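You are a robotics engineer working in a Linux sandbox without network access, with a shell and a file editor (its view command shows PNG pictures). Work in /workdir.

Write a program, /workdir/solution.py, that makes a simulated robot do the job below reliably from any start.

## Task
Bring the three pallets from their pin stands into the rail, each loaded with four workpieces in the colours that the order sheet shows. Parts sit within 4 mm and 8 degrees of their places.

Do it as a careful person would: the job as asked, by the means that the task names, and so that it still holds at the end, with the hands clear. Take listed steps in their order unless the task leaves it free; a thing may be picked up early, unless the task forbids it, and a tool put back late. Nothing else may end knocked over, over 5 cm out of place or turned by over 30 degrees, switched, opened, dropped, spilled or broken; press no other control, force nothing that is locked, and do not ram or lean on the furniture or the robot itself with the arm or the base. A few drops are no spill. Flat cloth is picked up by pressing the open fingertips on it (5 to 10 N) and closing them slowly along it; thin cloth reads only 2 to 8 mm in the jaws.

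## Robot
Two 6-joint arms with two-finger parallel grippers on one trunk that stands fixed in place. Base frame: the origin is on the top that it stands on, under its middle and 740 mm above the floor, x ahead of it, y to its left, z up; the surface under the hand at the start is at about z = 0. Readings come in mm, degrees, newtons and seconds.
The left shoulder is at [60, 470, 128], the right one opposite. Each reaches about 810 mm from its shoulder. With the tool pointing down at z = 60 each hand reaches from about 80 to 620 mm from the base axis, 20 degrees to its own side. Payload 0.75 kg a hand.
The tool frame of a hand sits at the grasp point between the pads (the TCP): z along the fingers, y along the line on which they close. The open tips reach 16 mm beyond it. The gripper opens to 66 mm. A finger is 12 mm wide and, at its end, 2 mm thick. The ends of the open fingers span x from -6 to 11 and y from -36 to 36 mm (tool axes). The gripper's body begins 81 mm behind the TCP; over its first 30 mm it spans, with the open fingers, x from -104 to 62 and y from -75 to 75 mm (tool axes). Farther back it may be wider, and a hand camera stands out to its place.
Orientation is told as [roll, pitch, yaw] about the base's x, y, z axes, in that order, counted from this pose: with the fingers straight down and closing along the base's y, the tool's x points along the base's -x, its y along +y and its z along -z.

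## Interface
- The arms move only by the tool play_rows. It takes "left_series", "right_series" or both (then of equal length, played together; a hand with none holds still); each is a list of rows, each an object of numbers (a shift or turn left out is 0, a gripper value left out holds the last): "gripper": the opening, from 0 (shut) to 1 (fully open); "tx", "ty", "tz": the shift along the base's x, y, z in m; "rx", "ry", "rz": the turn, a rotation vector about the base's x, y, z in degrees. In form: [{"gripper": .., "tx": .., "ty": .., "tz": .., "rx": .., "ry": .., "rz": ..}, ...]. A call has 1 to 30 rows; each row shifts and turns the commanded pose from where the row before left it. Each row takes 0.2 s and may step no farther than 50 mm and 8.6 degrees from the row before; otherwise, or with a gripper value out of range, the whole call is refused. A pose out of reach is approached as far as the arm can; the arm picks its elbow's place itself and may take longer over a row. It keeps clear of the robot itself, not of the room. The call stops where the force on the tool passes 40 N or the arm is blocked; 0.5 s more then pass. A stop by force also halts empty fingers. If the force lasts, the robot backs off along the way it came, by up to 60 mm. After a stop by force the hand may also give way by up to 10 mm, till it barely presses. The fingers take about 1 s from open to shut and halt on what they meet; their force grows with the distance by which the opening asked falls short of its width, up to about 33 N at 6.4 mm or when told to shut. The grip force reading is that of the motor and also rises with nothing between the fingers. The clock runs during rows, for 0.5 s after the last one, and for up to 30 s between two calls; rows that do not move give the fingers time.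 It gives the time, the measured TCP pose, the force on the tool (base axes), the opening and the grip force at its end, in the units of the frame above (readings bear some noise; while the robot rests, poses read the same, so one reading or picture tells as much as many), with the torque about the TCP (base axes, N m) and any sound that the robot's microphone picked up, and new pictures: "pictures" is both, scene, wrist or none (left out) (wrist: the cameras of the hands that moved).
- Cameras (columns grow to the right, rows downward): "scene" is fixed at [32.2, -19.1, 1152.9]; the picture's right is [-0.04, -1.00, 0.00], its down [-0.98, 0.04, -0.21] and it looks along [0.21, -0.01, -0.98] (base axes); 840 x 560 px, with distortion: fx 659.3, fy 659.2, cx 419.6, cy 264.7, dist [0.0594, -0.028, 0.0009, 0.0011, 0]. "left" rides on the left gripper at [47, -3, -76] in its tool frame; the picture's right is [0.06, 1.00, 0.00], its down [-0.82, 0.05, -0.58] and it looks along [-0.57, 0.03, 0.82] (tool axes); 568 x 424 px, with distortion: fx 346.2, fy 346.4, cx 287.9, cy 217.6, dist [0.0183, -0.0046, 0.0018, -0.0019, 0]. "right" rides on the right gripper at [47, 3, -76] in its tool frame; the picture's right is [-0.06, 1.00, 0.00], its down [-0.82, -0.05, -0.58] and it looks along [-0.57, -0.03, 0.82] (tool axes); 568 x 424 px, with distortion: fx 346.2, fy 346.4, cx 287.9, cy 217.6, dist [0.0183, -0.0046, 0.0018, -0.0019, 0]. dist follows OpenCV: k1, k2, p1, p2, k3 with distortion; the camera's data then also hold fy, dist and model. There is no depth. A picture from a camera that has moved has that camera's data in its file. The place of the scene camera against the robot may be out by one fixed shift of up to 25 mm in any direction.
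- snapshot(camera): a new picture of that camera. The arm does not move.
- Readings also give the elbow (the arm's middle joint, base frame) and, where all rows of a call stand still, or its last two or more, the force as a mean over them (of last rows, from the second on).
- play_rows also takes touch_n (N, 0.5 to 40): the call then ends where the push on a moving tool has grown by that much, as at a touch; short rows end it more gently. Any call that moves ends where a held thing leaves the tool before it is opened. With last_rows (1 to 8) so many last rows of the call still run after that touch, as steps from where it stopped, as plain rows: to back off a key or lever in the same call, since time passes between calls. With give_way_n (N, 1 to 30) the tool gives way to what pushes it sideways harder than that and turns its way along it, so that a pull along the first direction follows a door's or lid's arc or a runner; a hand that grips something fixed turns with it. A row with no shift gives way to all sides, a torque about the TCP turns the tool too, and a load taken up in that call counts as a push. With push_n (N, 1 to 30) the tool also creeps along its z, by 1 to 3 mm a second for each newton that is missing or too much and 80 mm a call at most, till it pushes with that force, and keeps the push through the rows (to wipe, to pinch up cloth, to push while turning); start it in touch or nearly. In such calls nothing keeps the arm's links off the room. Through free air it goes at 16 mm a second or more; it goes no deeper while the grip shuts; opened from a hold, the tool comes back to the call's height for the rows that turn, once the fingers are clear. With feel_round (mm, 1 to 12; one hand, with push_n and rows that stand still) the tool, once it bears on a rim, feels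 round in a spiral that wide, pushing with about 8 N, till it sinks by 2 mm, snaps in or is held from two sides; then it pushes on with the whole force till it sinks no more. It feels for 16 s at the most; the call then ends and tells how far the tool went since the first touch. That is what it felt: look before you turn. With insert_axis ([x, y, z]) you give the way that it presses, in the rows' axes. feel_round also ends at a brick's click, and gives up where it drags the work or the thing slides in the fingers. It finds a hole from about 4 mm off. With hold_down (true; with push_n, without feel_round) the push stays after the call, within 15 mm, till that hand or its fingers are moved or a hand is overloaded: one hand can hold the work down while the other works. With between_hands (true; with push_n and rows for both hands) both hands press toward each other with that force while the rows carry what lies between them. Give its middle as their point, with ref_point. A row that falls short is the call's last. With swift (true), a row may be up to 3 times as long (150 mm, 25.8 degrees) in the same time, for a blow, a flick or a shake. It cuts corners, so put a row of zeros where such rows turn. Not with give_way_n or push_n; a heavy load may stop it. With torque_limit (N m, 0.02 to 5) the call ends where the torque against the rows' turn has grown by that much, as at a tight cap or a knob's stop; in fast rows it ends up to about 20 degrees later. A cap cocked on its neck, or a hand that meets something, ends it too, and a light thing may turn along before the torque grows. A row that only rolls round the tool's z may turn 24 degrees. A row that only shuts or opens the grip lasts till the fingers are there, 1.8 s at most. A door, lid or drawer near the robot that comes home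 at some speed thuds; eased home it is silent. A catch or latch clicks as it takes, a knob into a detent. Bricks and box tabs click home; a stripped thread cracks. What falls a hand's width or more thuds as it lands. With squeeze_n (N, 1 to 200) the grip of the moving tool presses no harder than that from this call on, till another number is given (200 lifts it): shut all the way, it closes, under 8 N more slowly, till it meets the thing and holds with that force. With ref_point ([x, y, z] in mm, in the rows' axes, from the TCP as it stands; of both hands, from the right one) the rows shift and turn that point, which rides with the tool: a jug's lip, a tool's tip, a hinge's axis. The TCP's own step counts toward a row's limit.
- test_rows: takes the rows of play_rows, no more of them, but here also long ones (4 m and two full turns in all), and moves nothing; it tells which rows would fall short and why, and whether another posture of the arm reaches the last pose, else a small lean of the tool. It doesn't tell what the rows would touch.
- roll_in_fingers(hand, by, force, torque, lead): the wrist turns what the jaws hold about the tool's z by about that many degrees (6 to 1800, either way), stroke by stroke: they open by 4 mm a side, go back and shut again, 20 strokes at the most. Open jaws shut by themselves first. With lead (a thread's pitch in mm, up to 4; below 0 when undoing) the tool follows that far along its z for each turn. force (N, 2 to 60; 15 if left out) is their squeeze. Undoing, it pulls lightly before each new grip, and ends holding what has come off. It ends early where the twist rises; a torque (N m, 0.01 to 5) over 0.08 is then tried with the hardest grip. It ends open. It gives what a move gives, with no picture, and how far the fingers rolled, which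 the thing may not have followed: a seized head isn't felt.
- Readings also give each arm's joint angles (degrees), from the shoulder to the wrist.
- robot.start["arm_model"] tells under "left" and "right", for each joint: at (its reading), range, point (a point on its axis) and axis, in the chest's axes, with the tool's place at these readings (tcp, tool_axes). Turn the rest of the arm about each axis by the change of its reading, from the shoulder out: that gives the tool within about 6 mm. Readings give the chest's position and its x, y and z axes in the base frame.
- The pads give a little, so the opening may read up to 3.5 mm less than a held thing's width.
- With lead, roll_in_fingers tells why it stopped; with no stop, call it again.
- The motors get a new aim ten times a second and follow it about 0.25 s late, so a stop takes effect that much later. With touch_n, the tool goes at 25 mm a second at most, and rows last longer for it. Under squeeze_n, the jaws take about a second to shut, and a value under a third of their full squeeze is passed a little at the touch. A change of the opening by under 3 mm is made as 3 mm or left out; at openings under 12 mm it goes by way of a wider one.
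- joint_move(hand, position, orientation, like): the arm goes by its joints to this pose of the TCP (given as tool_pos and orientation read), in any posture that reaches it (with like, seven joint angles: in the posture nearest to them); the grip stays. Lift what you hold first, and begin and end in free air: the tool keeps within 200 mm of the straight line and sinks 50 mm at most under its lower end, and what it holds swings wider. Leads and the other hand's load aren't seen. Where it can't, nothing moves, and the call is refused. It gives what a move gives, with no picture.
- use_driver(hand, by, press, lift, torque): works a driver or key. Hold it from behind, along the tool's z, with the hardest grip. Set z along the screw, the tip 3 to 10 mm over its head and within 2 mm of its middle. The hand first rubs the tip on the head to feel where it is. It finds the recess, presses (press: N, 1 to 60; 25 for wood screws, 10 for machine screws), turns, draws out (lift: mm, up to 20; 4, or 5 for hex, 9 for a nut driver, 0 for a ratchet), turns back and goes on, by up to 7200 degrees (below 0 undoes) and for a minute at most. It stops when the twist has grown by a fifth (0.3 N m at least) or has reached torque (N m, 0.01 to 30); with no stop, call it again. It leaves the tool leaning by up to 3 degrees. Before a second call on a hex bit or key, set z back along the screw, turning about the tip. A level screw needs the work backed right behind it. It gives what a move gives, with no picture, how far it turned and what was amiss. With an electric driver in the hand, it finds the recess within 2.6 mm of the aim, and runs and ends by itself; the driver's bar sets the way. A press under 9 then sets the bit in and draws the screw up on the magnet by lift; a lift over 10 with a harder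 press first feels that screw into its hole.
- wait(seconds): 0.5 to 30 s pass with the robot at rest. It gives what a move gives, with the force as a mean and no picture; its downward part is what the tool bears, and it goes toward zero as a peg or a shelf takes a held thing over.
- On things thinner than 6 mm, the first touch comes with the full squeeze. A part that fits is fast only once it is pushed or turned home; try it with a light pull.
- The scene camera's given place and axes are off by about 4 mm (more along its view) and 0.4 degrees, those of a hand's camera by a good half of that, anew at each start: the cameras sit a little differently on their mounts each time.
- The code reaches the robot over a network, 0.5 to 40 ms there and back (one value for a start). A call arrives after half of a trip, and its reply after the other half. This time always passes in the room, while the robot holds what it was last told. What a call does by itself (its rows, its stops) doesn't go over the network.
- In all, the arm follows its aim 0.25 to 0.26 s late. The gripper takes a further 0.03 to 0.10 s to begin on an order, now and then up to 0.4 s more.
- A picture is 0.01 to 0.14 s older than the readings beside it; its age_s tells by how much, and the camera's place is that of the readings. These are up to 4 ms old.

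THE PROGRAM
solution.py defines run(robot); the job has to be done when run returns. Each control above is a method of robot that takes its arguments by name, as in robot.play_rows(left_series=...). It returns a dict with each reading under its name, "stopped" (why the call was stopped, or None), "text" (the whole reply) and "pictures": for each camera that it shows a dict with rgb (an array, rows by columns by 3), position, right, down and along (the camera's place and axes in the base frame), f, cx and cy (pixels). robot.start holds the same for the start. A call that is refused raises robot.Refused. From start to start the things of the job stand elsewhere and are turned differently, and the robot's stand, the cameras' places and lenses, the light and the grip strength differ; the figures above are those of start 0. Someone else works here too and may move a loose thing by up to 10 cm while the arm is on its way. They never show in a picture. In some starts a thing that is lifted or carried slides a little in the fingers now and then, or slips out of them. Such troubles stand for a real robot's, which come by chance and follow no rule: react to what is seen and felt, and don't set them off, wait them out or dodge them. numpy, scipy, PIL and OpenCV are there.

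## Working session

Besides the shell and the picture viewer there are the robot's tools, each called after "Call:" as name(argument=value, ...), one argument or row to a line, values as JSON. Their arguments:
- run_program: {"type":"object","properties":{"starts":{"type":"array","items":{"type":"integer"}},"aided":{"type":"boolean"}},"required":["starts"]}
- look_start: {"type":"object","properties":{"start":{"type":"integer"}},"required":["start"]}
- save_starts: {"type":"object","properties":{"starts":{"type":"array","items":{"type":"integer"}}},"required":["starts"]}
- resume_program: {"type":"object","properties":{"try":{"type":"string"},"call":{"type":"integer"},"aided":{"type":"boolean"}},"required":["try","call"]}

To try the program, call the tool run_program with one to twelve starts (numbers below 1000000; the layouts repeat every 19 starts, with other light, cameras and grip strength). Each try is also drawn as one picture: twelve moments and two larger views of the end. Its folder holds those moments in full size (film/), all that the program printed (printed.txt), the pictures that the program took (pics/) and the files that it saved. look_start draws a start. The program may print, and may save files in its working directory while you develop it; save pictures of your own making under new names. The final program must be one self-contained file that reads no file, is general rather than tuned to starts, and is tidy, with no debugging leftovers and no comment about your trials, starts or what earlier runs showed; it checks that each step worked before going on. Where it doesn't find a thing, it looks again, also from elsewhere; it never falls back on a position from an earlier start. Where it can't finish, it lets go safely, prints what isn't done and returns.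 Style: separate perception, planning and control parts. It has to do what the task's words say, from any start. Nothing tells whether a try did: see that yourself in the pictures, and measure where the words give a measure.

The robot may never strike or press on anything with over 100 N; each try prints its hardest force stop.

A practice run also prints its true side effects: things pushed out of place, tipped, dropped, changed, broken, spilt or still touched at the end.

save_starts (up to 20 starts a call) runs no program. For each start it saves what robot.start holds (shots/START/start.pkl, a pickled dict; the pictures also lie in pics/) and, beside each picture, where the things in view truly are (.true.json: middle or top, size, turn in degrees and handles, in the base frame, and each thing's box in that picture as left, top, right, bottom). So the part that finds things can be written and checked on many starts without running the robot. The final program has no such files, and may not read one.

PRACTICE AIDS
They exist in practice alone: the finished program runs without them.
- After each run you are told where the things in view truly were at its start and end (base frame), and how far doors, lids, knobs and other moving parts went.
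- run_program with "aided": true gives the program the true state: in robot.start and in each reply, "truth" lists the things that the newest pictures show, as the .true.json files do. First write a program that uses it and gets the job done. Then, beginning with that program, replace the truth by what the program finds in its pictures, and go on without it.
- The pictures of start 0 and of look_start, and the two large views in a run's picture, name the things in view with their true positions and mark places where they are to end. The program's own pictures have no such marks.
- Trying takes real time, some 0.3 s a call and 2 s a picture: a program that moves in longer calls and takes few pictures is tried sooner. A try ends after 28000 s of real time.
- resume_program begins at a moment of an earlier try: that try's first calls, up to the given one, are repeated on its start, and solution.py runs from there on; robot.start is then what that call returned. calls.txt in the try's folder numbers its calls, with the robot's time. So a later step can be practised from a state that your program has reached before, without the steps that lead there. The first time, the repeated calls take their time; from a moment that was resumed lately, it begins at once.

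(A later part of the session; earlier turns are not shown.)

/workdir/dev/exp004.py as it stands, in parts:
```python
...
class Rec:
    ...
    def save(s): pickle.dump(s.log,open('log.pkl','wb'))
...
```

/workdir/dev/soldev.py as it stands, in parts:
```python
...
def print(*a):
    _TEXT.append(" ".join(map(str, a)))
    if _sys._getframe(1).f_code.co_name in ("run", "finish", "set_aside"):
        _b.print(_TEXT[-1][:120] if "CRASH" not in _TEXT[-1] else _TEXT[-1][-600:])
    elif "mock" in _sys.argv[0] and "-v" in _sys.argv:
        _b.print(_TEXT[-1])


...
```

Call:
run_program(
  starts=[200,201,202,203,204,205,206,207,208,209,210,211],
)

```text
start 200: the program ran to its end; ended at 925 s after 486 calls; force stops 0; side effects: none; picture: runs/021_start200/film.png
truly, at the start (base frame, mm): practice pallet middle [410.0, 185.0, 82.0], turned -90.0 degrees; practice pallet middle [410.0, 25.0, 82.0], turned -90.0 degrees; practice pallet middle [410.0, -135.0, 82.0], turned -90.0 degrees; tall red workpiece middle [337.0, 395.0, 19.0], turned 92.0 degrees; tall silver workpiece middle [265.0, 463.0, 19.0], turned 92.0 degrees; tall red workpiece middle [339.0, 325.0, 19.0], turned 92.0 degrees; tall black workpiece middle [269.0, 323.0, 19.0], turned 92.0 degrees; tall silver workpiece middle [335.0, 465.0, 19.0], turned 92.0 degrees; tall black workpiece middle [390.0, -336.0, 19.0], turned 113.0 degrees; tall black workpiece middle [267.0, 393.0, 19.0], turned 92.0 degrees; tall silver workpiece middle [298.0, -299.0, 19.0], turned 113.0 degrees; tall black workpiece middle [417.0, -400.0, 19.0], turned 113.0 degrees; tall red workpiece middle [353.0, -428.0, 19.0], turned 113.0 degrees; tall silver workpiece middle [363.0, -271.0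, 19.0], turned 113.0 degrees; tall red workpiece middle [326.0, -363.0, 19.0], turned 113.0 degrees; green centre cap middle [435.0, -755.0, 8.0], turned -90.0 degrees
truly, at the end (base frame, mm): practice pallet middle [261.0, 148.0, 31.0], turned -90.0 degrees; practice pallet middle [261.0, 26.0, 31.0], turned -90.0 degrees; practice pallet middle [261.0, -99.0, 31.0], turned -90.0 degrees; tall red workpiece middle [235.0, 175.0, 21.0], turned 92.0 degrees; tall silver workpiece middle [235.0, 122.0, 21.0], turned 92.0 degrees; tall red workpiece middle [288.0, 177.0, 21.0], turned 92.0 degrees; tall black workpiece middle [288.0, 54.0, 21.0], turned 44.0 degrees; tall silver workpiece middle [235.0, 53.0, 21.0], turned 92.0 degrees; tall black workpiece middle [235.0, -1.0, 21.0], turned 113.0 degrees; tall black workpiece middle [289.0, 122.0, 21.0], turned 92.0 degrees; tall silver workpiece middle [288.0, -72.0, 21.0], turned 113.0 degrees; tall black workpiece middle [234.0, -73.0, 21.0], turned 113.0 degrees; tall red workpiece middle [234.0, -127.0, 21.0], turned 113.0 degrees; tall silver workpiece middle [288.0, -2.0, 21.0], turned 113.0 degrees; tall red workpiece middle [287.0, -127.0, 21.0], turned 106.0 degrees; blue supply tray middle [302.0, 394.0, 7.0], turned -88.0 degrees
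Taking a fresh look: stopped in row 10 (right hand): the held thing left the tool; the commanded pose is now the measured one
Taking a fresh look: stopped in row 8 (right hand): the held thing left the tool; the commanded pose is now the measured one
Taking a fresh look: the black piece is not where it was
Taking a fresh look: the black piece does not go into the back left pocket of the middle bay
All three pallets are in the rail, loaded as the sheet shows.

start 201: the program ran to its end; ended at 780 s after 435 calls; force stops 0; side effects: none; picture: runs/021_start201/film.png
truly, at the start (base frame, mm): practice pallet middle [410.0, 185.0, 82.0], turned -90.0 degrees; practice pallet middle [410.0, 25.0, 82.0], turned -90.0 degrees; practice pallet middle [410.0, -135.0, 82.0], turned -90.0 degrees; tall red workpiece middle [406.0, 402.0, 19.0], turned 109.0 degrees; tall silver workpiece middle [317.0, 445.0, 19.0], turned 109.0 degrees; tall red workpiece middle [429.0, 336.0, 19.0], turned 109.0 degrees; tall black workpiece middle [363.0, 313.0, 19.0], turned 109.0 degrees; tall silver workpiece middle [383.0, 468.0, 19.0], turned 109.0 degrees; tall black workpiece middle [314.0, -316.0, 19.0], turned 122.0 degrees; tall black workpiece middle [340.0, 379.0, 19.0], turned 109.0 degrees; tall black workpiece middle [351.0, -376.0, 19.0], turned 122.0 degrees; tall red workpiece middle [291.0, -413.0, 19.0], turned 122.0 degrees; tall silver workpiece middle [277.0, -257.0, 19.0], turned 122.0 degrees; tall red workpiece middle [255.0, -353.0, 19.0], turned 122.0 degrees; blue supply tray middle [373.0, 390.0, 7.0], turned -71.0 degrees; order sheet middle [612.0, 9.0, 133.0], turned -90.0 degrees
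truly, at the end (base frame, mm): practice pallet middle [259.0, 148.0, 31.0], turned -90.0 degrees; practice pallet middle [260.0, 24.0, 31.0], turned -90.0 degrees; practice pallet middle [260.0, -99.0, 31.0], turned -90.0 degrees; tall red workpiece middle [232.0, 174.0, 21.0], turned 109.0 degrees; tall silver workpiece middle [232.0, 120.0, 21.0], turned 109.0 degrees; tall red workpiece middle [287.0, 174.0, 21.0], turned 111.0 degrees; tall black workpiece middle [286.0, 49.0, 21.0], turned 110.0 degrees; tall silver workpiece middle [232.0, 50.0, 21.0], turned 109.0 degrees; tall black workpiece middle [233.0, -72.0, 21.0], turned 126.0 degrees; tall black workpiece middle [284.0, 120.0, 21.0], turned 108.0 degrees; tall silver workpiece middle [287.0, -2.0, 21.0], turned 122.0 degrees; tall black workpiece middle [233.0, -3.0, 21.0], turned 122.0 degrees; tall red workpiece middle [287.0, -127.0, 21.0], turned 122.0 degrees; tall silver workpiece middle [288.0, -73.0, 21.0], turned 122.0 degrees; tall red workpiece middle [233.0, -126.0, 21.0], turned 127.0 degrees; blue supply tray middle [373.0, 390.0, 7.0], turned -71.0 degrees
Taking a fresh look: stopped in row 6 (right hand): the held thing left the tool; the commanded pose is now the measured one
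Taking a fresh look: stopped in row 9 (left hand): the held thing left the tool; the commanded pose is now the measured one
Taking a fresh look: stopped in row 8 (left hand): the held thing left the tool; the commanded pose is now the measured one
Taking a fresh look: stopped in row 8 (right hand): the held thing left the tool; the commanded pose is now the measured one
All three pallets are in the rail, loaded as the sheet shows.

start 202: the program ran to its end; ended at 646 s after 364 calls; force stops 0; side effects: none; picture: runs/021_start202/film.png
truly, at the start (base frame, mm): practice pallet middle [410.0, 185.0, 82.0], turned -90.0 degrees; practice pallet middle [410.0, 25.0, 82.0], turned -90.0 degrees; practice pallet middle [410.0, -135.0, 82.0], turned -90.0 degrees; tall red workpiece middle [391.0, 430.0, 19.0], turned 115.0 degrees; tall silver workpiece middle [298.0, 463.0, 19.0], turned 115.0 degrees; tall red workpiece middle [421.0, 367.0, 19.0], turned 115.0 degrees; tall black workpiece middle [357.0, 337.0, 19.0], turned 115.0 degrees; tall silver workpiece middle [361.0, 493.0, 19.0], turned 115.0 degrees; tall black workpiece middle [317.0, -373.0, 19.0], turned 71.0 degrees; tall black workpiece middle [328.0, 400.0, 19.0], turned 115.0 degrees; tall silver workpiece middle [274.0, -284.0, 19.0], turned 71.0 degrees; tall black workpiece middle [294.0, -439.0, 19.0], turned 71.0 degrees; tall red workpiece middle [228.0, -417.0, 19.0], turned 71.0 degrees; tall silver workpiece middle [340.0, -307.0, 19.0], turned 71.0 degrees; tall red workpiece middle [251.0, -350.0, 19.0], turned 71.0 degrees; green centre cap middle [435.0, -755.0, 8.0], turned -90.0 degrees
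truly, at the end (base frame, mm): practice pallet middle [260.0, 148.0, 31.0], turned -90.0 degrees; practice pallet middle [261.0, 25.0, 31.0], turned -90.0 degrees; practice pallet middle [261.0, -97.0, 31.0], turned -90.0 degrees; tall red workpiece middle [232.0, 175.0, 21.0], turned 115.0 degrees; tall silver workpiece middle [234.0, 121.0, 21.0], turned 115.0 degrees; tall red workpiece middle [286.0, 176.0, 21.0], turned 115.0 degrees; tall black workpiece middle [287.0, 53.0, 21.0], turned 115.0 degrees; tall silver workpiece middle [235.0, 52.0, 21.0], turned 116.0 degrees; tall black workpiece middle [234.0, -2.0, 21.0], turned 71.0 degrees; tall black workpiece middle [286.0, 122.0, 21.0], turned 115.0 degrees; tall silver workpiece middle [287.0, -70.0, 21.0], turned 71.0 degrees; tall black workpiece middle [233.0, -69.0, 21.0], turned 71.0 degrees; tall red workpiece middle [234.0, -124.0, 21.0], turned 71.0 degrees; tall silver workpiece middle [287.0, -3.0, 21.0], turned 70.0 degrees; tall red workpiece middle [288.0, -124.0, 21.0], turned 71.0 degrees; blue supply tray middle [359.0, 415.0, 7.0], turned -65.0 degrees
All three pallets are in the rail, loaded as the sheet shows.

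start 203: the program ran to its end; ended at 645 s after 361 calls; force stops 0; side effects: none; picture: runs/021_start203/film.png
truly, at the start (base frame, mm): practice pallet middle [410.0, 185.0, 82.0], turned -90.0 degrees; practice pallet middle [410.0, 25.0, 82.0], turned -90.0 degrees; practice pallet middle [564.0, -248.0, 28.0], turned 61.0 degrees; tall red workpiece middle [337.0, 380.0, 19.0], turned 53.0 degrees; tall silver workpiece middle [323.0, 478.0, 19.0], turned 53.0 degrees; tall red workpiece middle [295.0, 324.0, 19.0], turned 53.0 degrees; tall black workpiece middle [239.0, 366.0, 19.0], turned 53.0 degrees; tall silver workpiece middle [379.0, 436.0, 19.0], turned 53.0 degrees; tall black workpiece middle [286.0, -346.0, 19.0], turned 94.0 degrees; tall black workpiece middle [281.0, 422.0, 19.0], turned 53.0 degrees; tall silver workpiece middle [211.0, -282.0, 19.0], turned 94.0 degrees; tall black workpiece middle [291.0, -416.0, 19.0], turned 94.0 degrees; tall red workpiece middle [221.0, -421.0, 19.0], turned 94.0 degrees; tall silver workpiece middle [281.0, -276.0, 19.0], turned 94.0 degrees; tall red workpiece middle [216.0, -351.0, 19.0], turned 94.0 degrees; green supply tray middle [251.0, -349.0, 7.0], turned -86.0 degrees
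truly, at the end (base frame, mm): practice pallet middle [261.0, 150.0, 31.0], turned -90.0 degrees; practice pallet middle [261.0, 26.0, 31.0], turned -90.0 degrees; practice pallet middle [260.0, -99.0, 31.0], turned 90.0 degrees; tall red workpiece middle [288.0, 179.0, 21.0], turned 52.0 degrees; tall silver workpiece middle [234.0, 124.0, 21.0], turned 53.0 degrees; tall red workpiece middle [234.0, 179.0, 21.0], turned 53.0 degrees; tall black workpiece middle [288.0, 54.0, 21.0], turned 53.0 degrees; tall silver workpiece middle [234.0, 53.0, 21.0], turned 53.0 degrees; tall black workpiece middle [233.0, -1.0, 21.0], turned 94.0 degrees; tall black workpiece middle [288.0, 124.0, 21.0], turned 53.0 degrees; tall silver workpiece middle [288.0, 0.0, 21.0], turned 95.0 degrees; tall black workpiece middle [232.0, -73.0, 21.0], turned 95.0 degrees; tall red workpiece middle [288.0, -127.0, 21.0], turned 65.0 degrees; tall silver workpiece middle [287.0, -72.0, 21.0], turned 94.0 degrees; tall red workpiece middle [234.0, -127.0, 21.0], turned 95.0 degrees; blue supply tray middle [309.0, 401.0, 7.0], turned -127.0 degrees
Taking a fresh look: the fingers missed the pallet
All three pallets are in the rail, loaded as the sheet shows.

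start 204: the program ran to its end; ended at 628 s after 367 calls; force stops 0; side effects: none; picture: runs/021_start204/film.png
truly, at the start (base frame, mm): practice pallet middle [410.0, 235.0, 82.0], turned -90.0 degrees; practice pallet middle [410.0, 75.0, 82.0], turned -90.0 degrees; practice pallet middle [410.0, -85.0, 82.0], turned -90.0 degrees; tall red workpiece middle [312.0, 436.0, 19.0], turned 54.0 degrees; tall silver workpiece middle [297.0, 534.0, 19.0], turned 54.0 degrees; tall red workpiece middle [271.0, 380.0, 19.0], turned 54.0 degrees; tall black workpiece middle [214.0, 421.0, 19.0], turned 54.0 degrees; tall silver workpiece middle [354.0, 492.0, 19.0], turned 54.0 degrees; tall black workpiece middle [311.0, -342.0, 19.0], turned 66.0 degrees; tall black workpiece middle [256.0, 477.0, 19.0], turned 54.0 degrees; tall silver workpiece middle [276.0, -250.0, 19.0], turned 66.0 degrees; tall black workpiece middle [283.0, -406.0, 19.0], turned 66.0 degrees; tall red workpiece middle [219.0, -377.0, 19.0], turned 66.0 degrees; tall silver workpiece middle [340.0, -278.0, 19.0], turned 66.0 degrees; tall red workpiece middle [247.0, -314.0, 19.0], turned 66.0 degrees; green supply tray middle [279.0, -328.0, 7.0], turned -114.0 degrees
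truly, at the end (base frame, mm): practice pallet middle [260.0, 198.0, 31.0], turned -90.0 degrees; practice pallet middle [260.0, 74.0, 31.0], turned -90.0 degrees; practice pallet middle [260.0, -49.0, 31.0], turned -90.0 degrees; tall red workpiece middle [286.0, 226.0, 21.0], turned 53.0 degrees; tall silver workpiece middle [235.0, 171.0, 21.0], turned 53.0 degrees; tall red workpiece middle [233.0, 225.0, 21.0], turned 54.0 degrees; tall black workpiece middle [288.0, 100.0, 21.0], turned 98.0 degrees; tall silver workpiece middle [234.0, 101.0, 21.0], turned 54.0 degrees; tall black workpiece middle [233.0, 47.0, 21.0], turned 67.0 degrees; tall black workpiece middle [287.0, 171.0, 21.0], turned 53.0 degrees; tall silver workpiece middle [287.0, -23.0, 21.0], turned 66.0 degrees; tall black workpiece middle [232.0, -21.0, 21.0], turned 66.0 degrees; tall red workpiece middle [232.0, -75.0, 21.0], turned 67.0 degrees; tall silver workpiece middle [287.0, 45.0, 21.0], turned 66.0 degrees; tall red workpiece middle [286.0, -76.0, 21.0], turned 66.0 degrees; planet gear middle [285.0, -735.0, 9.0], turned -90.0 degrees
All three pallets are in the rail, loaded as the sheet shows.

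start 205: the program ran to its end; ended at 788 s after 440 calls; force stops 0; side effects: none; picture: runs/021_start205/film.png
truly, at the start (base frame, mm): practice pallet middle [410.0, 185.0, 82.0], turned -90.0 degrees; practice pallet middle [410.0, 25.0, 82.0], turned -90.0 degrees; practice pallet middle [410.0, -135.0, 82.0], turned -90.0 degrees; tall red workpiece middle [303.0, 394.0, 19.0], turned 107.0 degrees; tall silver workpiece middle [216.0, 441.0, 19.0], turned 107.0 degrees; tall red workpiece middle [324.0, 327.0, 19.0], turned 107.0 degrees; tall black workpiece middle [257.0, 307.0, 19.0], turned 107.0 degrees; tall silver workpiece middle [283.0, 461.0, 19.0], turned 107.0 degrees; tall black workpiece middle [294.0, -353.0, 19.0], turned 114.0 degrees; tall black workpiece middle [236.0, 374.0, 19.0], turned 107.0 degrees; tall silver workpiece middle [202.0, -318.0, 19.0], turned 114.0 degrees; tall black workpiece middle [323.0, -417.0, 19.0], turned 114.0 degrees; tall red workpiece middle [259.0, -446.0, 19.0], turned 114.0 degrees; tall silver workpiece middle [266.0, -289.0, 19.0], turned 114.0 degrees; tall red workpiece middle [230.0, -382.0, 19.0], turned 114.0 degrees; blue supply tray middle [270.0, 384.0, 7.0], turned -73.0 degrees
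truly, at the end (base frame, mm): practice pallet middle [259.0, 149.0, 31.0], turned -90.0 degrees; practice pallet middle [261.0, 26.0, 31.0], turned -90.0 degrees; practice pallet middle [261.0, -96.0, 31.0], turned -90.0 degrees; tall red workpiece middle [233.0, 175.0, 21.0], turned 107.0 degrees; tall silver workpiece middle [232.0, 123.0, 21.0], turned 152.0 degrees; tall red workpiece middle [286.0, 177.0, 21.0], turned 107.0 degrees; tall black workpiece middle [286.0, 122.0, 21.0], turned 107.0 degrees; tall silver workpiece middle [233.0, 54.0, 21.0], turned 107.0 degrees; tall black workpiece middle [235.0, -67.0, 21.0], turned 113.0 degrees; tall black workpiece middle [287.0, 54.0, 21.0], turned 107.0 degrees; tall silver workpiece middle [289.0, -69.0, 21.0], turned 112.0 degrees; tall black workpiece middle [234.0, 1.0, 21.0], turned 114.0 degrees; tall red workpiece middle [289.0, -122.0, 21.0], turned 114.0 degrees; tall silver workpiece middle [289.0, 1.0, 21.0], turned 67.0 degrees; tall red workpiece middle [234.0, -124.0, 21.0], turned 113.0 degrees; planet gear middle [285.0, -785.0, 9.0], turned -90.0 degrees
Taking a fresh look: the silver piece does not go into the back left pocket of the right bay
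All three pallets are in the rail, loaded as the sheet shows.

start 206: the program ran to its end; ended at 711 s after 400 calls; force stops 0; side effects: none; picture: runs/021_start206/film.png
truly, at the start (base frame, mm): practice pallet middle [410.0, 235.0, 82.0], turned -90.0 degrees; practice pallet middle [410.0, 75.0, 82.0], turned -90.0 degrees; practice pallet middle [484.0, -290.0, 28.0], turned 173.0 degrees; tall red workpiece middle [377.0, 429.0, 19.0], turned 80.0 degrees; tall silver workpiece middle [320.0, 511.0, 19.0], turned 80.0 degrees; tall red workpiece middle [364.0, 360.0, 19.0], turned 80.0 degrees; tall black workpiece middle [296.0, 373.0, 19.0], turned 80.0 degrees; tall silver workpiece middle [389.0, 498.0, 19.0], turned 80.0 degrees; tall black workpiece middle [313.0, -280.0, 19.0], turned 88.0 degrees; tall black workpiece middle [308.0, 442.0, 19.0], turned 80.0 degrees; tall silver workpiece middle [245.0, -208.0, 19.0], turned 88.0 degrees; tall black workpiece middle [311.0, -350.0, 19.0], turned 88.0 degrees; tall red workpiece middle [241.0, -348.0, 19.0], turned 88.0 degrees; tall silver workpiece middle [315.0, -210.0, 19.0], turned 88.0 degrees; tall red workpiece middle [243.0, -278.0, 19.0], turned 88.0 degrees; green supply tray middle [278.0, -279.0, 7.0], turned -92.0 degrees
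truly, at the end (base frame, mm): practice pallet middle [261.0, 197.0, 31.0], turned -90.0 degrees; practice pallet middle [260.0, 75.0, 31.0], turned -90.0 degrees; practice pallet middle [261.0, -48.0, 31.0], turned 180.0 degrees; tall red workpiece middle [289.0, 223.0, 21.0], turned 125.0 degrees; tall silver workpiece middle [234.0, 172.0, 21.0], turned 80.0 degrees; tall red workpiece middle [233.0, 225.0, 21.0], turned 80.0 degrees; tall black workpiece middle [289.0, 171.0, 21.0], turned 81.0 degrees; tall silver workpiece middle [232.0, 101.0, 21.0], turned 80.0 degrees; tall black workpiece middle [235.0, 49.0, 21.0], turned 88.0 degrees; tall black workpiece middle [287.0, 101.0, 21.0], turned 80.0 degrees; tall silver workpiece middle [287.0, 49.0, 21.0], turned 88.0 degrees; tall black workpiece middle [233.0, -22.0, 21.0], turned 88.0 degrees; tall red workpiece middle [287.0, -75.0, 21.0], turned 88.0 degrees; tall silver workpiece middle [288.0, -21.0, 21.0], turned 88.0 degrees; tall red workpiece middle [233.0, -75.0, 21.0], turned 88.0 degrees; planet gear middle [285.0, -735.0, 9.0], turned -90.0 degrees
Taking a fresh look: the red piece does not go into the front left pocket of the left bay
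All three pallets are in the rail, loaded as the sheet shows.

start 207: the program ran to its end; ended at 713 s after 391 calls; force stops 0; side effects: none; picture: runs/021_start207/film.png
truly, at the start (base frame, mm): practice pallet middle [383.0, 122.0, 32.0], turned -180.0 degrees; practice pallet middle [467.0, 367.0, 28.0], turned -18.0 degrees; practice pallet middle [410.0, -135.0, 82.0], turned -90.0 degrees; tall red workpiece middle [293.0, 433.0, 19.0], turned 86.0 degrees; tall silver workpiece middle [228.0, 507.0, 19.0], turned 86.0 degrees; tall red workpiece middle [288.0, 363.0, 19.0], turned 86.0 degrees; tall black workpiece middle [219.0, 367.0, 19.0], turned 86.0 degrees; tall silver workpiece middle [298.0, 502.0, 19.0], turned 86.0 degrees; tall black workpiece middle [416.0, -346.0, 19.0], turned 91.0 degrees; tall black workpiece middle [223.0, 437.0, 19.0], turned 86.0 degrees; tall silver workpiece middle [345.0, -277.0, 19.0], turned 91.0 degrees; tall black workpiece middle [418.0, -416.0, 19.0], turned 91.0 degrees; tall red workpiece middle [348.0, -417.0, 19.0], turned 91.0 degrees; tall silver workpiece middle [415.0, -276.0, 19.0], turned 91.0 degrees; tall red workpiece middle [346.0, -347.0, 19.0], turned 91.0 degrees; green supply tray middle [381.0, -346.0, 7.0], turned -89.0 degrees
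truly, at the end (base frame, mm): practice pallet middle [260.0, 25.0, 31.0], turned 90.0 degrees; practice pallet middle [260.0, 147.0, 31.0], turned 0.0 degrees; practice pallet middle [259.0, -99.0, 31.0], turned -90.0 degrees; tall red workpiece middle [234.0, 174.0, 21.0], turned 86.0 degrees; tall silver workpiece middle [233.0, 121.0, 21.0], turned 101.0 degrees; tall red workpiece middle [287.0, 174.0, 21.0], turned 86.0 degrees; tall black workpiece middle [288.0, 51.0, 21.0], turned 86.0 degrees; tall silver workpiece middle [233.0, 52.0, 21.0], turned 86.0 degrees; tall black workpiece middle [233.0, -3.0, 21.0], turned 91.0 degrees; tall black workpiece middle [287.0, 120.0, 21.0], turned 71.0 degrees; tall silver workpiece middle [286.0, -74.0, 21.0], turned 91.0 degrees; tall black workpiece middle [232.0, -72.0, 21.0], turned 91.0 degrees; tall red workpiece middle [232.0, -126.0, 21.0], turned 91.0 degrees; tall silver workpiece middle [287.0, -2.0, 21.0], turned 91.0 degrees; tall red workpiece middle [285.0, -128.0, 21.0], turned 92.0 degrees; blue supply tray middle [258.0, 435.0, 7.0], turned -94.0 degrees
Taking a fresh look: the pallet is not where it was
All three pallets are in the rail, loaded as the sheet shows.

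start 208: the program ran to its end; ended at 644 s after 363 calls; force stops 0; side effects: none; picture: runs/021_start208/film.png
truly, at the start (base frame, mm): practice pallet middle [410.0, 185.0, 82.0], turned -90.0 degrees; practice pallet middle [410.0, 25.0, 82.0], turned -90.0 degrees; practice pallet middle [410.0, -135.0, 82.0], turned -90.0 degrees; tall red workpiece middle [352.0, 357.0, 19.0], turned 55.0 degrees; tall silver workpiece middle [335.0, 455.0, 19.0], turned 55.0 degrees; tall red workpiece middle [312.0, 300.0, 19.0], turned 55.0 degrees; tall black workpiece middle [255.0, 340.0, 19.0], turned 55.0 degrees; tall silver workpiece middle [393.0, 414.0, 19.0], turned 55.0 degrees; tall black workpiece middle [283.0, -326.0, 19.0], turned 91.0 degrees; tall black workpiece middle [295.0, 397.0, 19.0], turned 55.0 degrees; tall silver workpiece middle [212.0, -258.0, 19.0], turned 91.0 degrees; tall black workpiece middle [285.0, -396.0, 19.0], turned 91.0 degrees; tall red workpiece middle [215.0, -398.0, 19.0], turned 91.0 degrees; tall silver workpiece middle [282.0, -256.0, 19.0], turned 91.0 degrees; tall red workpiece middle [213.0, -328.0, 19.0], turned 91.0 degrees; green supply tray middle [248.0, -327.0, 7.0], turned -89.0 degrees
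truly, at the end (base frame, mm): practice pallet middle [259.0, 147.0, 31.0], turned -90.0 degrees; practice pallet middle [260.0, 25.0, 31.0], turned -90.0 degrees; practice pallet middle [261.0, -99.0, 31.0], turned -90.0 degrees; tall red workpiece middle [286.0, 174.0, 21.0], turned 52.0 degrees; tall silver workpiece middle [231.0, 121.0, 21.0], turned 39.0 degrees; tall red workpiece middle [232.0, 174.0, 21.0], turned 55.0 degrees; tall black workpiece middle [287.0, 53.0, 21.0], turned 55.0 degrees; tall silver workpiece middle [233.0, 53.0, 21.0], turned 55.0 degrees; tall black workpiece middle [234.0, -2.0, 21.0], turned 91.0 degrees; tall black workpiece middle [287.0, 120.0, 21.0], turned 55.0 degrees; tall silver workpiece middle [287.0, -2.0, 21.0], turned 91.0 degrees; tall black workpiece middle [234.0, -73.0, 21.0], turned 91.0 degrees; tall red workpiece middle [287.0, -127.0, 21.0], turned 46.0 degrees; tall silver workpiece middle [288.0, -73.0, 21.0], turned 91.0 degrees; tall red workpiece middle [234.0, -128.0, 21.0], turned 91.0 degrees; planet gear middle [285.0, -785.0, 9.0], turned -90.0 degrees
All three pallets are in the rail, loaded as the sheet shows.

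start 209: the program ran to its end; ended at 799 s after 417 calls; force stops 0; side effects: none; picture: runs/021_start209/film.png
truly, at the start (base frame, mm): practice pallet middle [410.0, 235.0, 82.0], turned -90.0 degrees; practice pallet middle [410.0, 75.0, 82.0], turned -90.0 degrees; practice pallet middle [410.0, -85.0, 82.0], turned -90.0 degrees; tall red workpiece middle [329.0, 421.0, 19.0], turned 79.0 degrees; tall silver workpiece middle [274.0, 504.0, 19.0], turned 79.0 degrees; tall red workpiece middle [315.0, 353.0, 19.0], turned 79.0 degrees; tall black workpiece middle [246.0, 366.0, 19.0], turned 79.0 degrees; tall silver workpiece middle [343.0, 490.0, 19.0], turned 79.0 degrees; tall black workpiece middle [411.0, -295.0, 19.0], turned 73.0 degrees; tall black workpiece middle [260.0, 435.0, 19.0], turned 79.0 degrees; tall silver workpiece middle [364.0, -208.0, 19.0], turned 73.0 degrees; tall black workpiece middle [390.0, -362.0, 19.0], turned 73.0 degrees; tall red workpiece middle [323.0, -342.0, 19.0], turned 73.0 degrees; tall silver workpiece middle [431.0, -228.0, 19.0], turned 73.0 degrees; tall red workpiece middle [344.0, -275.0, 19.0], turned 73.0 degrees; green supply tray middle [377.0, -285.0, 7.0], turned -107.0 degrees
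truly, at the end (base frame, mm): practice pallet middle [260.0, 199.0, 31.0], turned -90.0 degrees; practice pallet middle [260.0, 74.0, 31.0], turned -90.0 degrees; practice pallet middle [260.0, -49.0, 31.0], turned -90.0 degrees; tall red workpiece middle [233.0, 225.0, 21.0], turned 79.0 degrees; tall silver workpiece middle [233.0, 171.0, 21.0], turned 79.0 degrees; tall red workpiece middle [287.0, 226.0, 21.0], turned 80.0 degrees; tall black workpiece middle [287.0, 102.0, 21.0], turned 78.0 degrees; tall silver workpiece middle [233.0, 100.0, 21.0], turned 79.0 degrees; tall black workpiece middle [234.0, 48.0, 21.0], turned 73.0 degrees; tall black workpiece middle [287.0, 171.0, 21.0], turned 79.0 degrees; tall black workpiece middle [233.0, -22.0, 21.0], turned 73.0 degrees; tall red workpiece middle [233.0, -76.0, 21.0], turned 73.0 degrees; tall silver workpiece middle [286.0, 48.0, 21.0], turned 73.0 degrees; planet gear middle [285.0, -735.0, 9.0], turned -90.0 degrees; thumb nut middle [370.0, -735.0, 7.0], turned -90.0 degrees; green centre cap middle [435.0, -705.0, 8.0], turned -90.0 degrees
Taking a fresh look: the black piece is not where it was
Taking a fresh look: the fingers missed the red piece
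All three pallets are in the rail, loaded as the sheet shows.

start 210: the program ran to its end; ended at 717 s after 399 calls; force stops 0; side effects: none; picture: runs/021_start210/film.png
truly, at the start (base frame, mm): practice pallet middle [360.0, 235.0, 82.0], turned -90.0 degrees; practice pallet middle [360.0, 75.0, 82.0], turned -90.0 degrees; practice pallet middle [360.0, -85.0, 82.0], turned -90.0 degrees; tall red workpiece middle [281.0, 438.0, 19.0], turned 60.0 degrees; tall silver workpiece middle [255.0, 533.0, 19.0], turned 60.0 degrees; tall red workpiece middle [246.0, 377.0, 19.0], turned 60.0 degrees; tall black workpiece middle [185.0, 412.0, 19.0], turned 60.0 degrees; tall silver workpiece middle [315.0, 499.0, 19.0], turned 60.0 degrees; tall black workpiece middle [312.0, -316.0, 19.0], turned 93.0 degrees; tall black workpiece middle [220.0, 473.0, 19.0], turned 60.0 degrees; tall silver workpiece middle [239.0, -249.0, 19.0], turned 93.0 degrees; tall black workpiece middle [316.0, -386.0, 19.0], turned 93.0 degrees; tall red workpiece middle [246.0, -389.0, 19.0], turned 93.0 degrees; tall silver workpiece middle [309.0, -246.0, 19.0], turned 93.0 degrees; tall red workpiece middle [242.0, -319.0, 19.0], turned 93.0 degrees; green supply tray middle [277.0, -318.0, 7.0], turned -87.0 degrees
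truly, at the end (base frame, mm): practice pallet middle [211.0, 200.0, 31.0], turned -90.0 degrees; practice pallet middle [211.0, 76.0, 31.0], turned -91.0 degrees; practice pallet middle [209.0, -47.0, 31.0], turned -90.0 degrees; tall red workpiece middle [238.0, 228.0, 21.0], turned 60.0 degrees; tall silver workpiece middle [184.0, 174.0, 21.0], turned 64.0 degrees; tall red workpiece middle [184.0, 227.0, 21.0], turned 61.0 degrees; tall black workpiece middle [239.0, 103.0, 21.0], turned 120.0 degrees; tall silver workpiece middle [184.0, 104.0, 21.0], turned 60.0 degrees; tall black workpiece middle [183.0, 49.0, 21.0], turned 51.0 degrees; tall black workpiece middle [237.0, 173.0, 21.0], turned 30.0 degrees; tall silver workpiece middle [235.0, -21.0, 21.0], turned 93.0 degrees; tall black workpiece middle [182.0, -19.0, 21.0], turned 92.0 degrees; tall red workpiece middle [182.0, -75.0, 21.0], turned 93.0 degrees; tall silver workpiece middle [237.0, 48.0, 21.0], turned 92.0 degrees; tall red workpiece middle [237.0, -73.0, 21.0], turned 93.0 degrees; green centre cap middle [385.0, -705.0, 8.0], turned -90.0 degrees
Taking a fresh look: the black piece does not go into the front right pocket of the middle bay
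All three pallets are in the rail, loaded as the sheet shows.

start 211: the program ran to its end; ended at 666 s after 379 calls; force stops 0; side effects: none; picture: runs/021_start211/film.png
truly, at the start (base frame, mm): practice pallet middle [410.0, 185.0, 82.0], turned -90.0 degrees; practice pallet middle [410.0, 25.0, 82.0], turned -90.0 degrees; practice pallet middle [410.0, -135.0, 82.0], turned -90.0 degrees; tall red workpiece middle [345.0, 402.0, 19.0], turned 104.0 degrees; tall silver workpiece middle [260.0, 453.0, 19.0], turned 104.0 degrees; tall red workpiece middle [362.0, 334.0, 19.0], turned 104.0 degrees; tall black workpiece middle [294.0, 317.0, 19.0], turned 104.0 degrees; tall silver workpiece middle [328.0, 470.0, 19.0], turned 104.0 degrees; tall black workpiece middle [258.0, -345.0, 19.0], turned 94.0 degrees; tall black workpiece middle [277.0, 385.0, 19.0], turned 104.0 degrees; tall silver workpiece middle [184.0, -279.0, 19.0], turned 94.0 degrees; tall black workpiece middle [263.0, -414.0, 19.0], turned 94.0 degrees; tall red workpiece middle [193.0, -419.0, 19.0], turned 94.0 degrees; tall silver workpiece middle [254.0, -275.0, 19.0], turned 94.0 degrees; tall red workpiece middle [188.0, -349.0, 19.0], turned 94.0 degrees; green supply tray middle [223.0, -347.0, 7.0], turned -86.0 degrees
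truly, at the end (base frame, mm): practice pallet middle [260.0, 149.0, 31.0], turned -90.0 degrees; practice pallet middle [260.0, 26.0, 31.0], turned -90.0 degrees; practice pallet middle [260.0, -99.0, 31.0], turned -90.0 degrees; tall red workpiece middle [232.0, 175.0, 21.0], turned 104.0 degrees; tall silver workpiece middle [233.0, 122.0, 21.0], turned 104.0 degrees; tall red workpiece middle [286.0, 176.0, 21.0], turned 104.0 degrees; tall black workpiece middle [288.0, 54.0, 21.0], turned 104.0 degrees; tall silver workpiece middle [234.0, 52.0, 21.0], turned 104.0 degrees; tall black workpiece middle [233.0, -1.0, 21.0], turned 93.0 degrees; tall black workpiece middle [287.0, 122.0, 21.0], turned 105.0 degrees; tall silver workpiece middle [287.0, -1.0, 21.0], turned 96.0 degrees; tall black workpiece middle [233.0, -72.0, 21.0], turned 94.0 degrees; tall red workpiece middle [287.0, -125.0, 21.0], turned 51.0 degrees; tall silver workpiece middle [288.0, -71.0, 21.0], turned 97.0 degrees; tall red workpiece middle [234.0, -126.0, 21.0], turned 97.0 degrees; blue supply tray middle [311.0, 394.0, 7.0], turned -76.0 degrees
Taking a fresh look: stopped in row 7 (right hand): the held thing left the tool; the commanded pose is now the measured one
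Taking a fresh look: stopped in row 9 (right hand): the held thing left the tool; the commanded pose is now the measured one
All three pallets are in the rail, loaded as the sheet shows.
```

```bash
cd /workdir; ls runs/021_start209 runs/021_start209/film; ls runs/021_start209/pics | tail -8; tail -20 runs/021_start209/printed.txt; cmp solution.py tmp/final_a.py && echo same
```

```text
runs/021_start209:
calls.txt
film
film.png
pics
printed.txt
solution.py

runs/021_start209/film:
00_0s.png
01_43s.png
02_69s.png
03_115s.png
04_164s.png
05_218s.png
06_271s.png
07_361s.png
08_498s.png
09_657s.png
10_731s.png
11_799s.png
443_scene.json
443_scene.png
447_left.json
447_left.png
460_left.json
460_left.png
464_right.json
464_right.png
Taking a fresh look: the black piece is not where it was
Taking a fresh look: the fingers missed the red piece
All three pallets are in the rail, loaded as the sheet shows.
same
```

View /workdir/runs/021_start209/film.png

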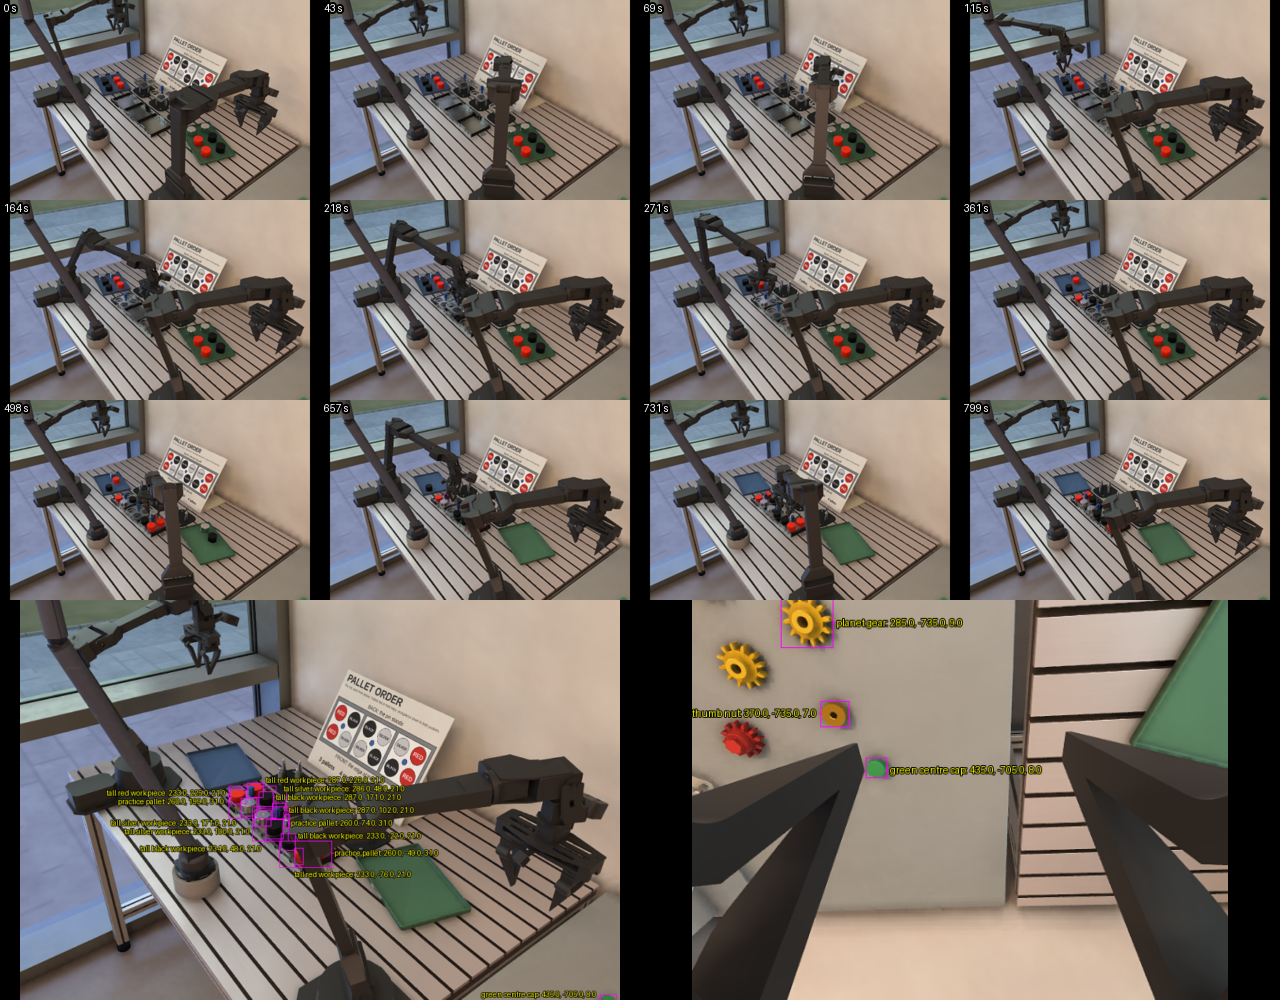

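View /workdir/runs/021_start209/pics/464_right.png

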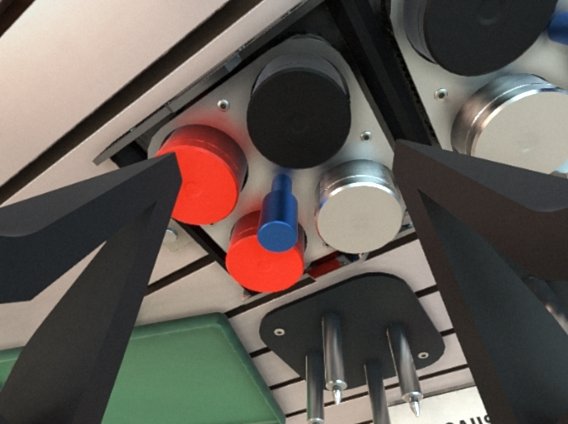

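View /workdir/runs/021_start209/film/10_731s.png

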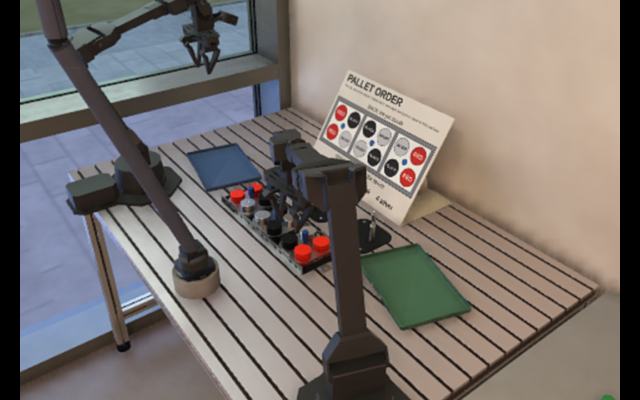

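```bash
cd /workdir; for d in runs/021_start2*; do echo "== $d"; cat $d/printed.txt; ls $d/pics/*.png | tail -3 | tr '\n' ' '; echo; done
```

```text
== runs/021_start200
Taking a fresh look: stopped in row 10 (right hand): the held thing left the tool; the commanded pose is now the measured one
Taking a fresh look: stopped in row 8 (right hand): the held thing left the tool; the commanded pose is now the measured one
Taking a fresh look: the black piece is not where it was
Taking a fresh look: the black piece does not go into the back left pocket of the middle bay
All three pallets are in the rail, loaded as the sheet shows.
runs/021_start200/pics/535_left.png runs/021_start200/pics/538_right.png runs/021_start200/pics/540_scene.png 
== runs/021_start201
Taking a fresh look: stopped in row 6 (right hand): the held thing left the tool; the commanded pose is now the measured one
Taking a fresh look: stopped in row 9 (left hand): the held thing left the tool; the commanded pose is now the measured one
Taking a fresh look: stopped in row 8 (left hand): the held thing left the tool; the commanded pose is now the measured one
Taking a fresh look: stopped in row 8 (right hand): the held thing left the tool; the commanded pose is now the measured one
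All three pallets are in the rail, loaded as the sheet shows.
runs/021_start201/pics/480_left.png runs/021_start201/pics/483_right.png runs/021_start201/pics/486_scene.png 
== runs/021_start202
All three pallets are in the rail, loaded as the sheet shows.
runs/021_start202/pics/407_left.png runs/021_start202/pics/410_right.png runs/021_start202/pics/413_scene.png 
== runs/021_start203
Taking a fresh look: the fingers missed the pallet
All three pallets are in the rail, loaded as the sheet shows.
runs/021_start203/pics/404_left.png runs/021_start203/pics/407_right.png runs/021_start203/pics/409_scene.png 
== runs/021_start204
All three pallets are in the rail, loaded as the sheet shows.
runs/021_start204/pics/410_left.png runs/021_start204/pics/413_right.png runs/021_start204/pics/415_scene.png 
== runs/021_start205
Taking a fresh look: the silver piece does not go into the back left pocket of the right bay
All three pallets are in the rail, loaded as the sheet shows.
runs/021_start205/pics/476_right.png runs/021_start205/pics/487_right.png runs/021_start205/pics/490_scene.png 
== runs/021_start206
Taking a fresh look: the red piece does not go into the front left pocket of the left bay
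All three pallets are in the rail, loaded as the sheet shows.
runs/021_start206/pics/444_left.png runs/021_start206/pics/447_right.png runs/021_start206/pics/449_scene.png 
== runs/021_start207
Taking a fresh look: the pallet is not where it was
All three pallets are in the rail, loaded as the sheet shows.
runs/021_start207/pics/434_left.png runs/021_start207/pics/437_right.png runs/021_start207/pics/439_scene.png 
== runs/021_start208
All three pallets are in the rail, loaded as the sheet shows.
runs/021_start208/pics/406_left.png runs/021_start208/pics/409_right.png runs/021_start208/pics/411_scene.png 
== runs/021_start209
Taking a fresh look: the black piece is not where it was
Taking a fresh look: the fingers missed the red piece
All three pallets are in the rail, loaded as the sheet shows.
runs/021_start209/pics/447_left.png runs/021_start209/pics/460_left.png runs/021_start209/pics/464_right.png 
== runs/021_start210
Taking a fresh look: the black piece does not go into the front right pocket of the middle bay
All three pallets are in the rail, loaded as the sheet shows.
runs/021_start210/pics/443_left.png runs/021_start210/pics/447_right.png runs/021_start210/pics/449_scene.png 
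== runs/021_start211
Taking a fresh look: stopped in row 7 (right hand): the held thing left the tool; the commanded pose is now the measured one
Taking a fresh look: stopped in row 9 (right hand): the held thing left the tool; the commanded pose is now the measured one
All three pallets are in the rail, loaded as the sheet shows.
runs/021_start211/pics/422_left.png runs/021_start211/pics/426_right.png runs/021_start211/pics/428_scene.png 
```

View /workdir/runs/021_start205/film.png

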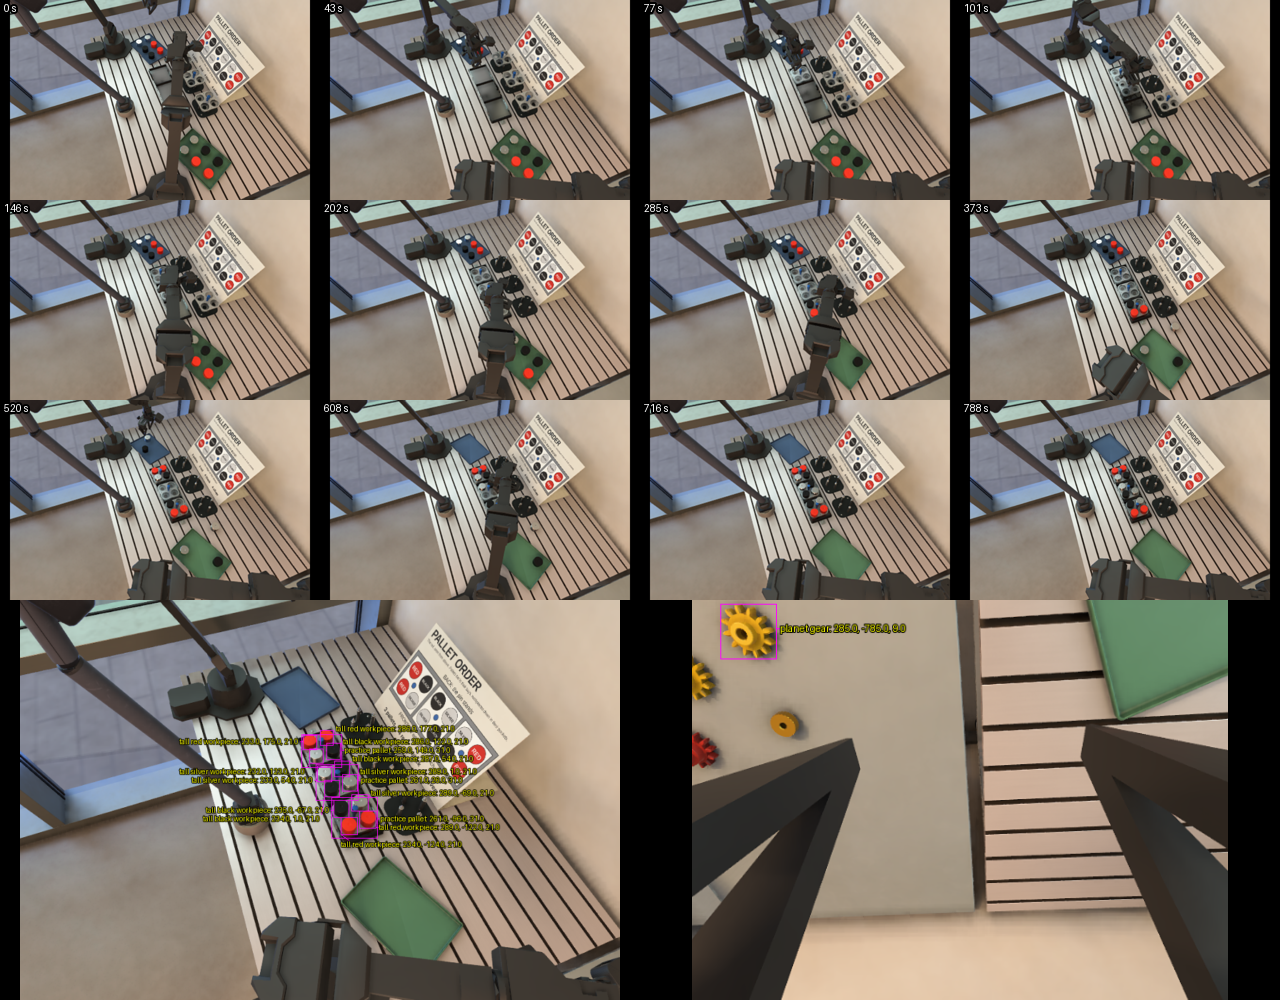

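View /workdir/runs/021_start205/pics/487_right.png

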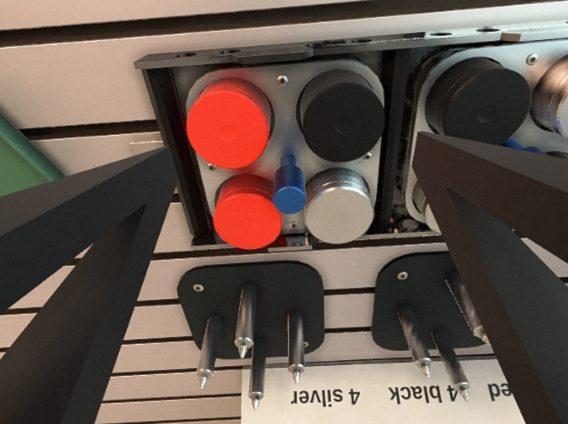

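```bash
cd /workdir; python3 -c "
from PIL import Image
im=Image.open('runs/021_start205/pics/490_scene.png'); print(im.size)
im.save('tmp/chk205_scene.png')
"; ls runs/021_start205/pics | tail -12; ls runs | tail -30; ls shots | head -60 | tr '\n' ' '
```

```text
(840, 560)
456_left.json
456_left.png
458_left.json
458_left.png
472_left.json
472_left.png
476_right.json
476_right.png
487_right.json
487_right.png
490_scene.json
490_scene.png
014_start9
015_start29
015_start49
015_start57
016_start25
016_start26
016_start33
018_start32
018_start36
018_start43
019_start26
019_start32
019_start43
020_start103
020_start107
020_start110
020_start111
020_start98
021_start200
021_start201
021_start202
021_start203
021_start204
021_start205
021_start206
021_start207
021_start208
021_start209
021_start210
021_start211
0 1 10 11 12 13 14 15 16 17 18 2 20 21 22 23 24 26 27 28 3 31 32 34 35 36 37 39 4 40 41 42 43 44 5 6 7 8 9 
```

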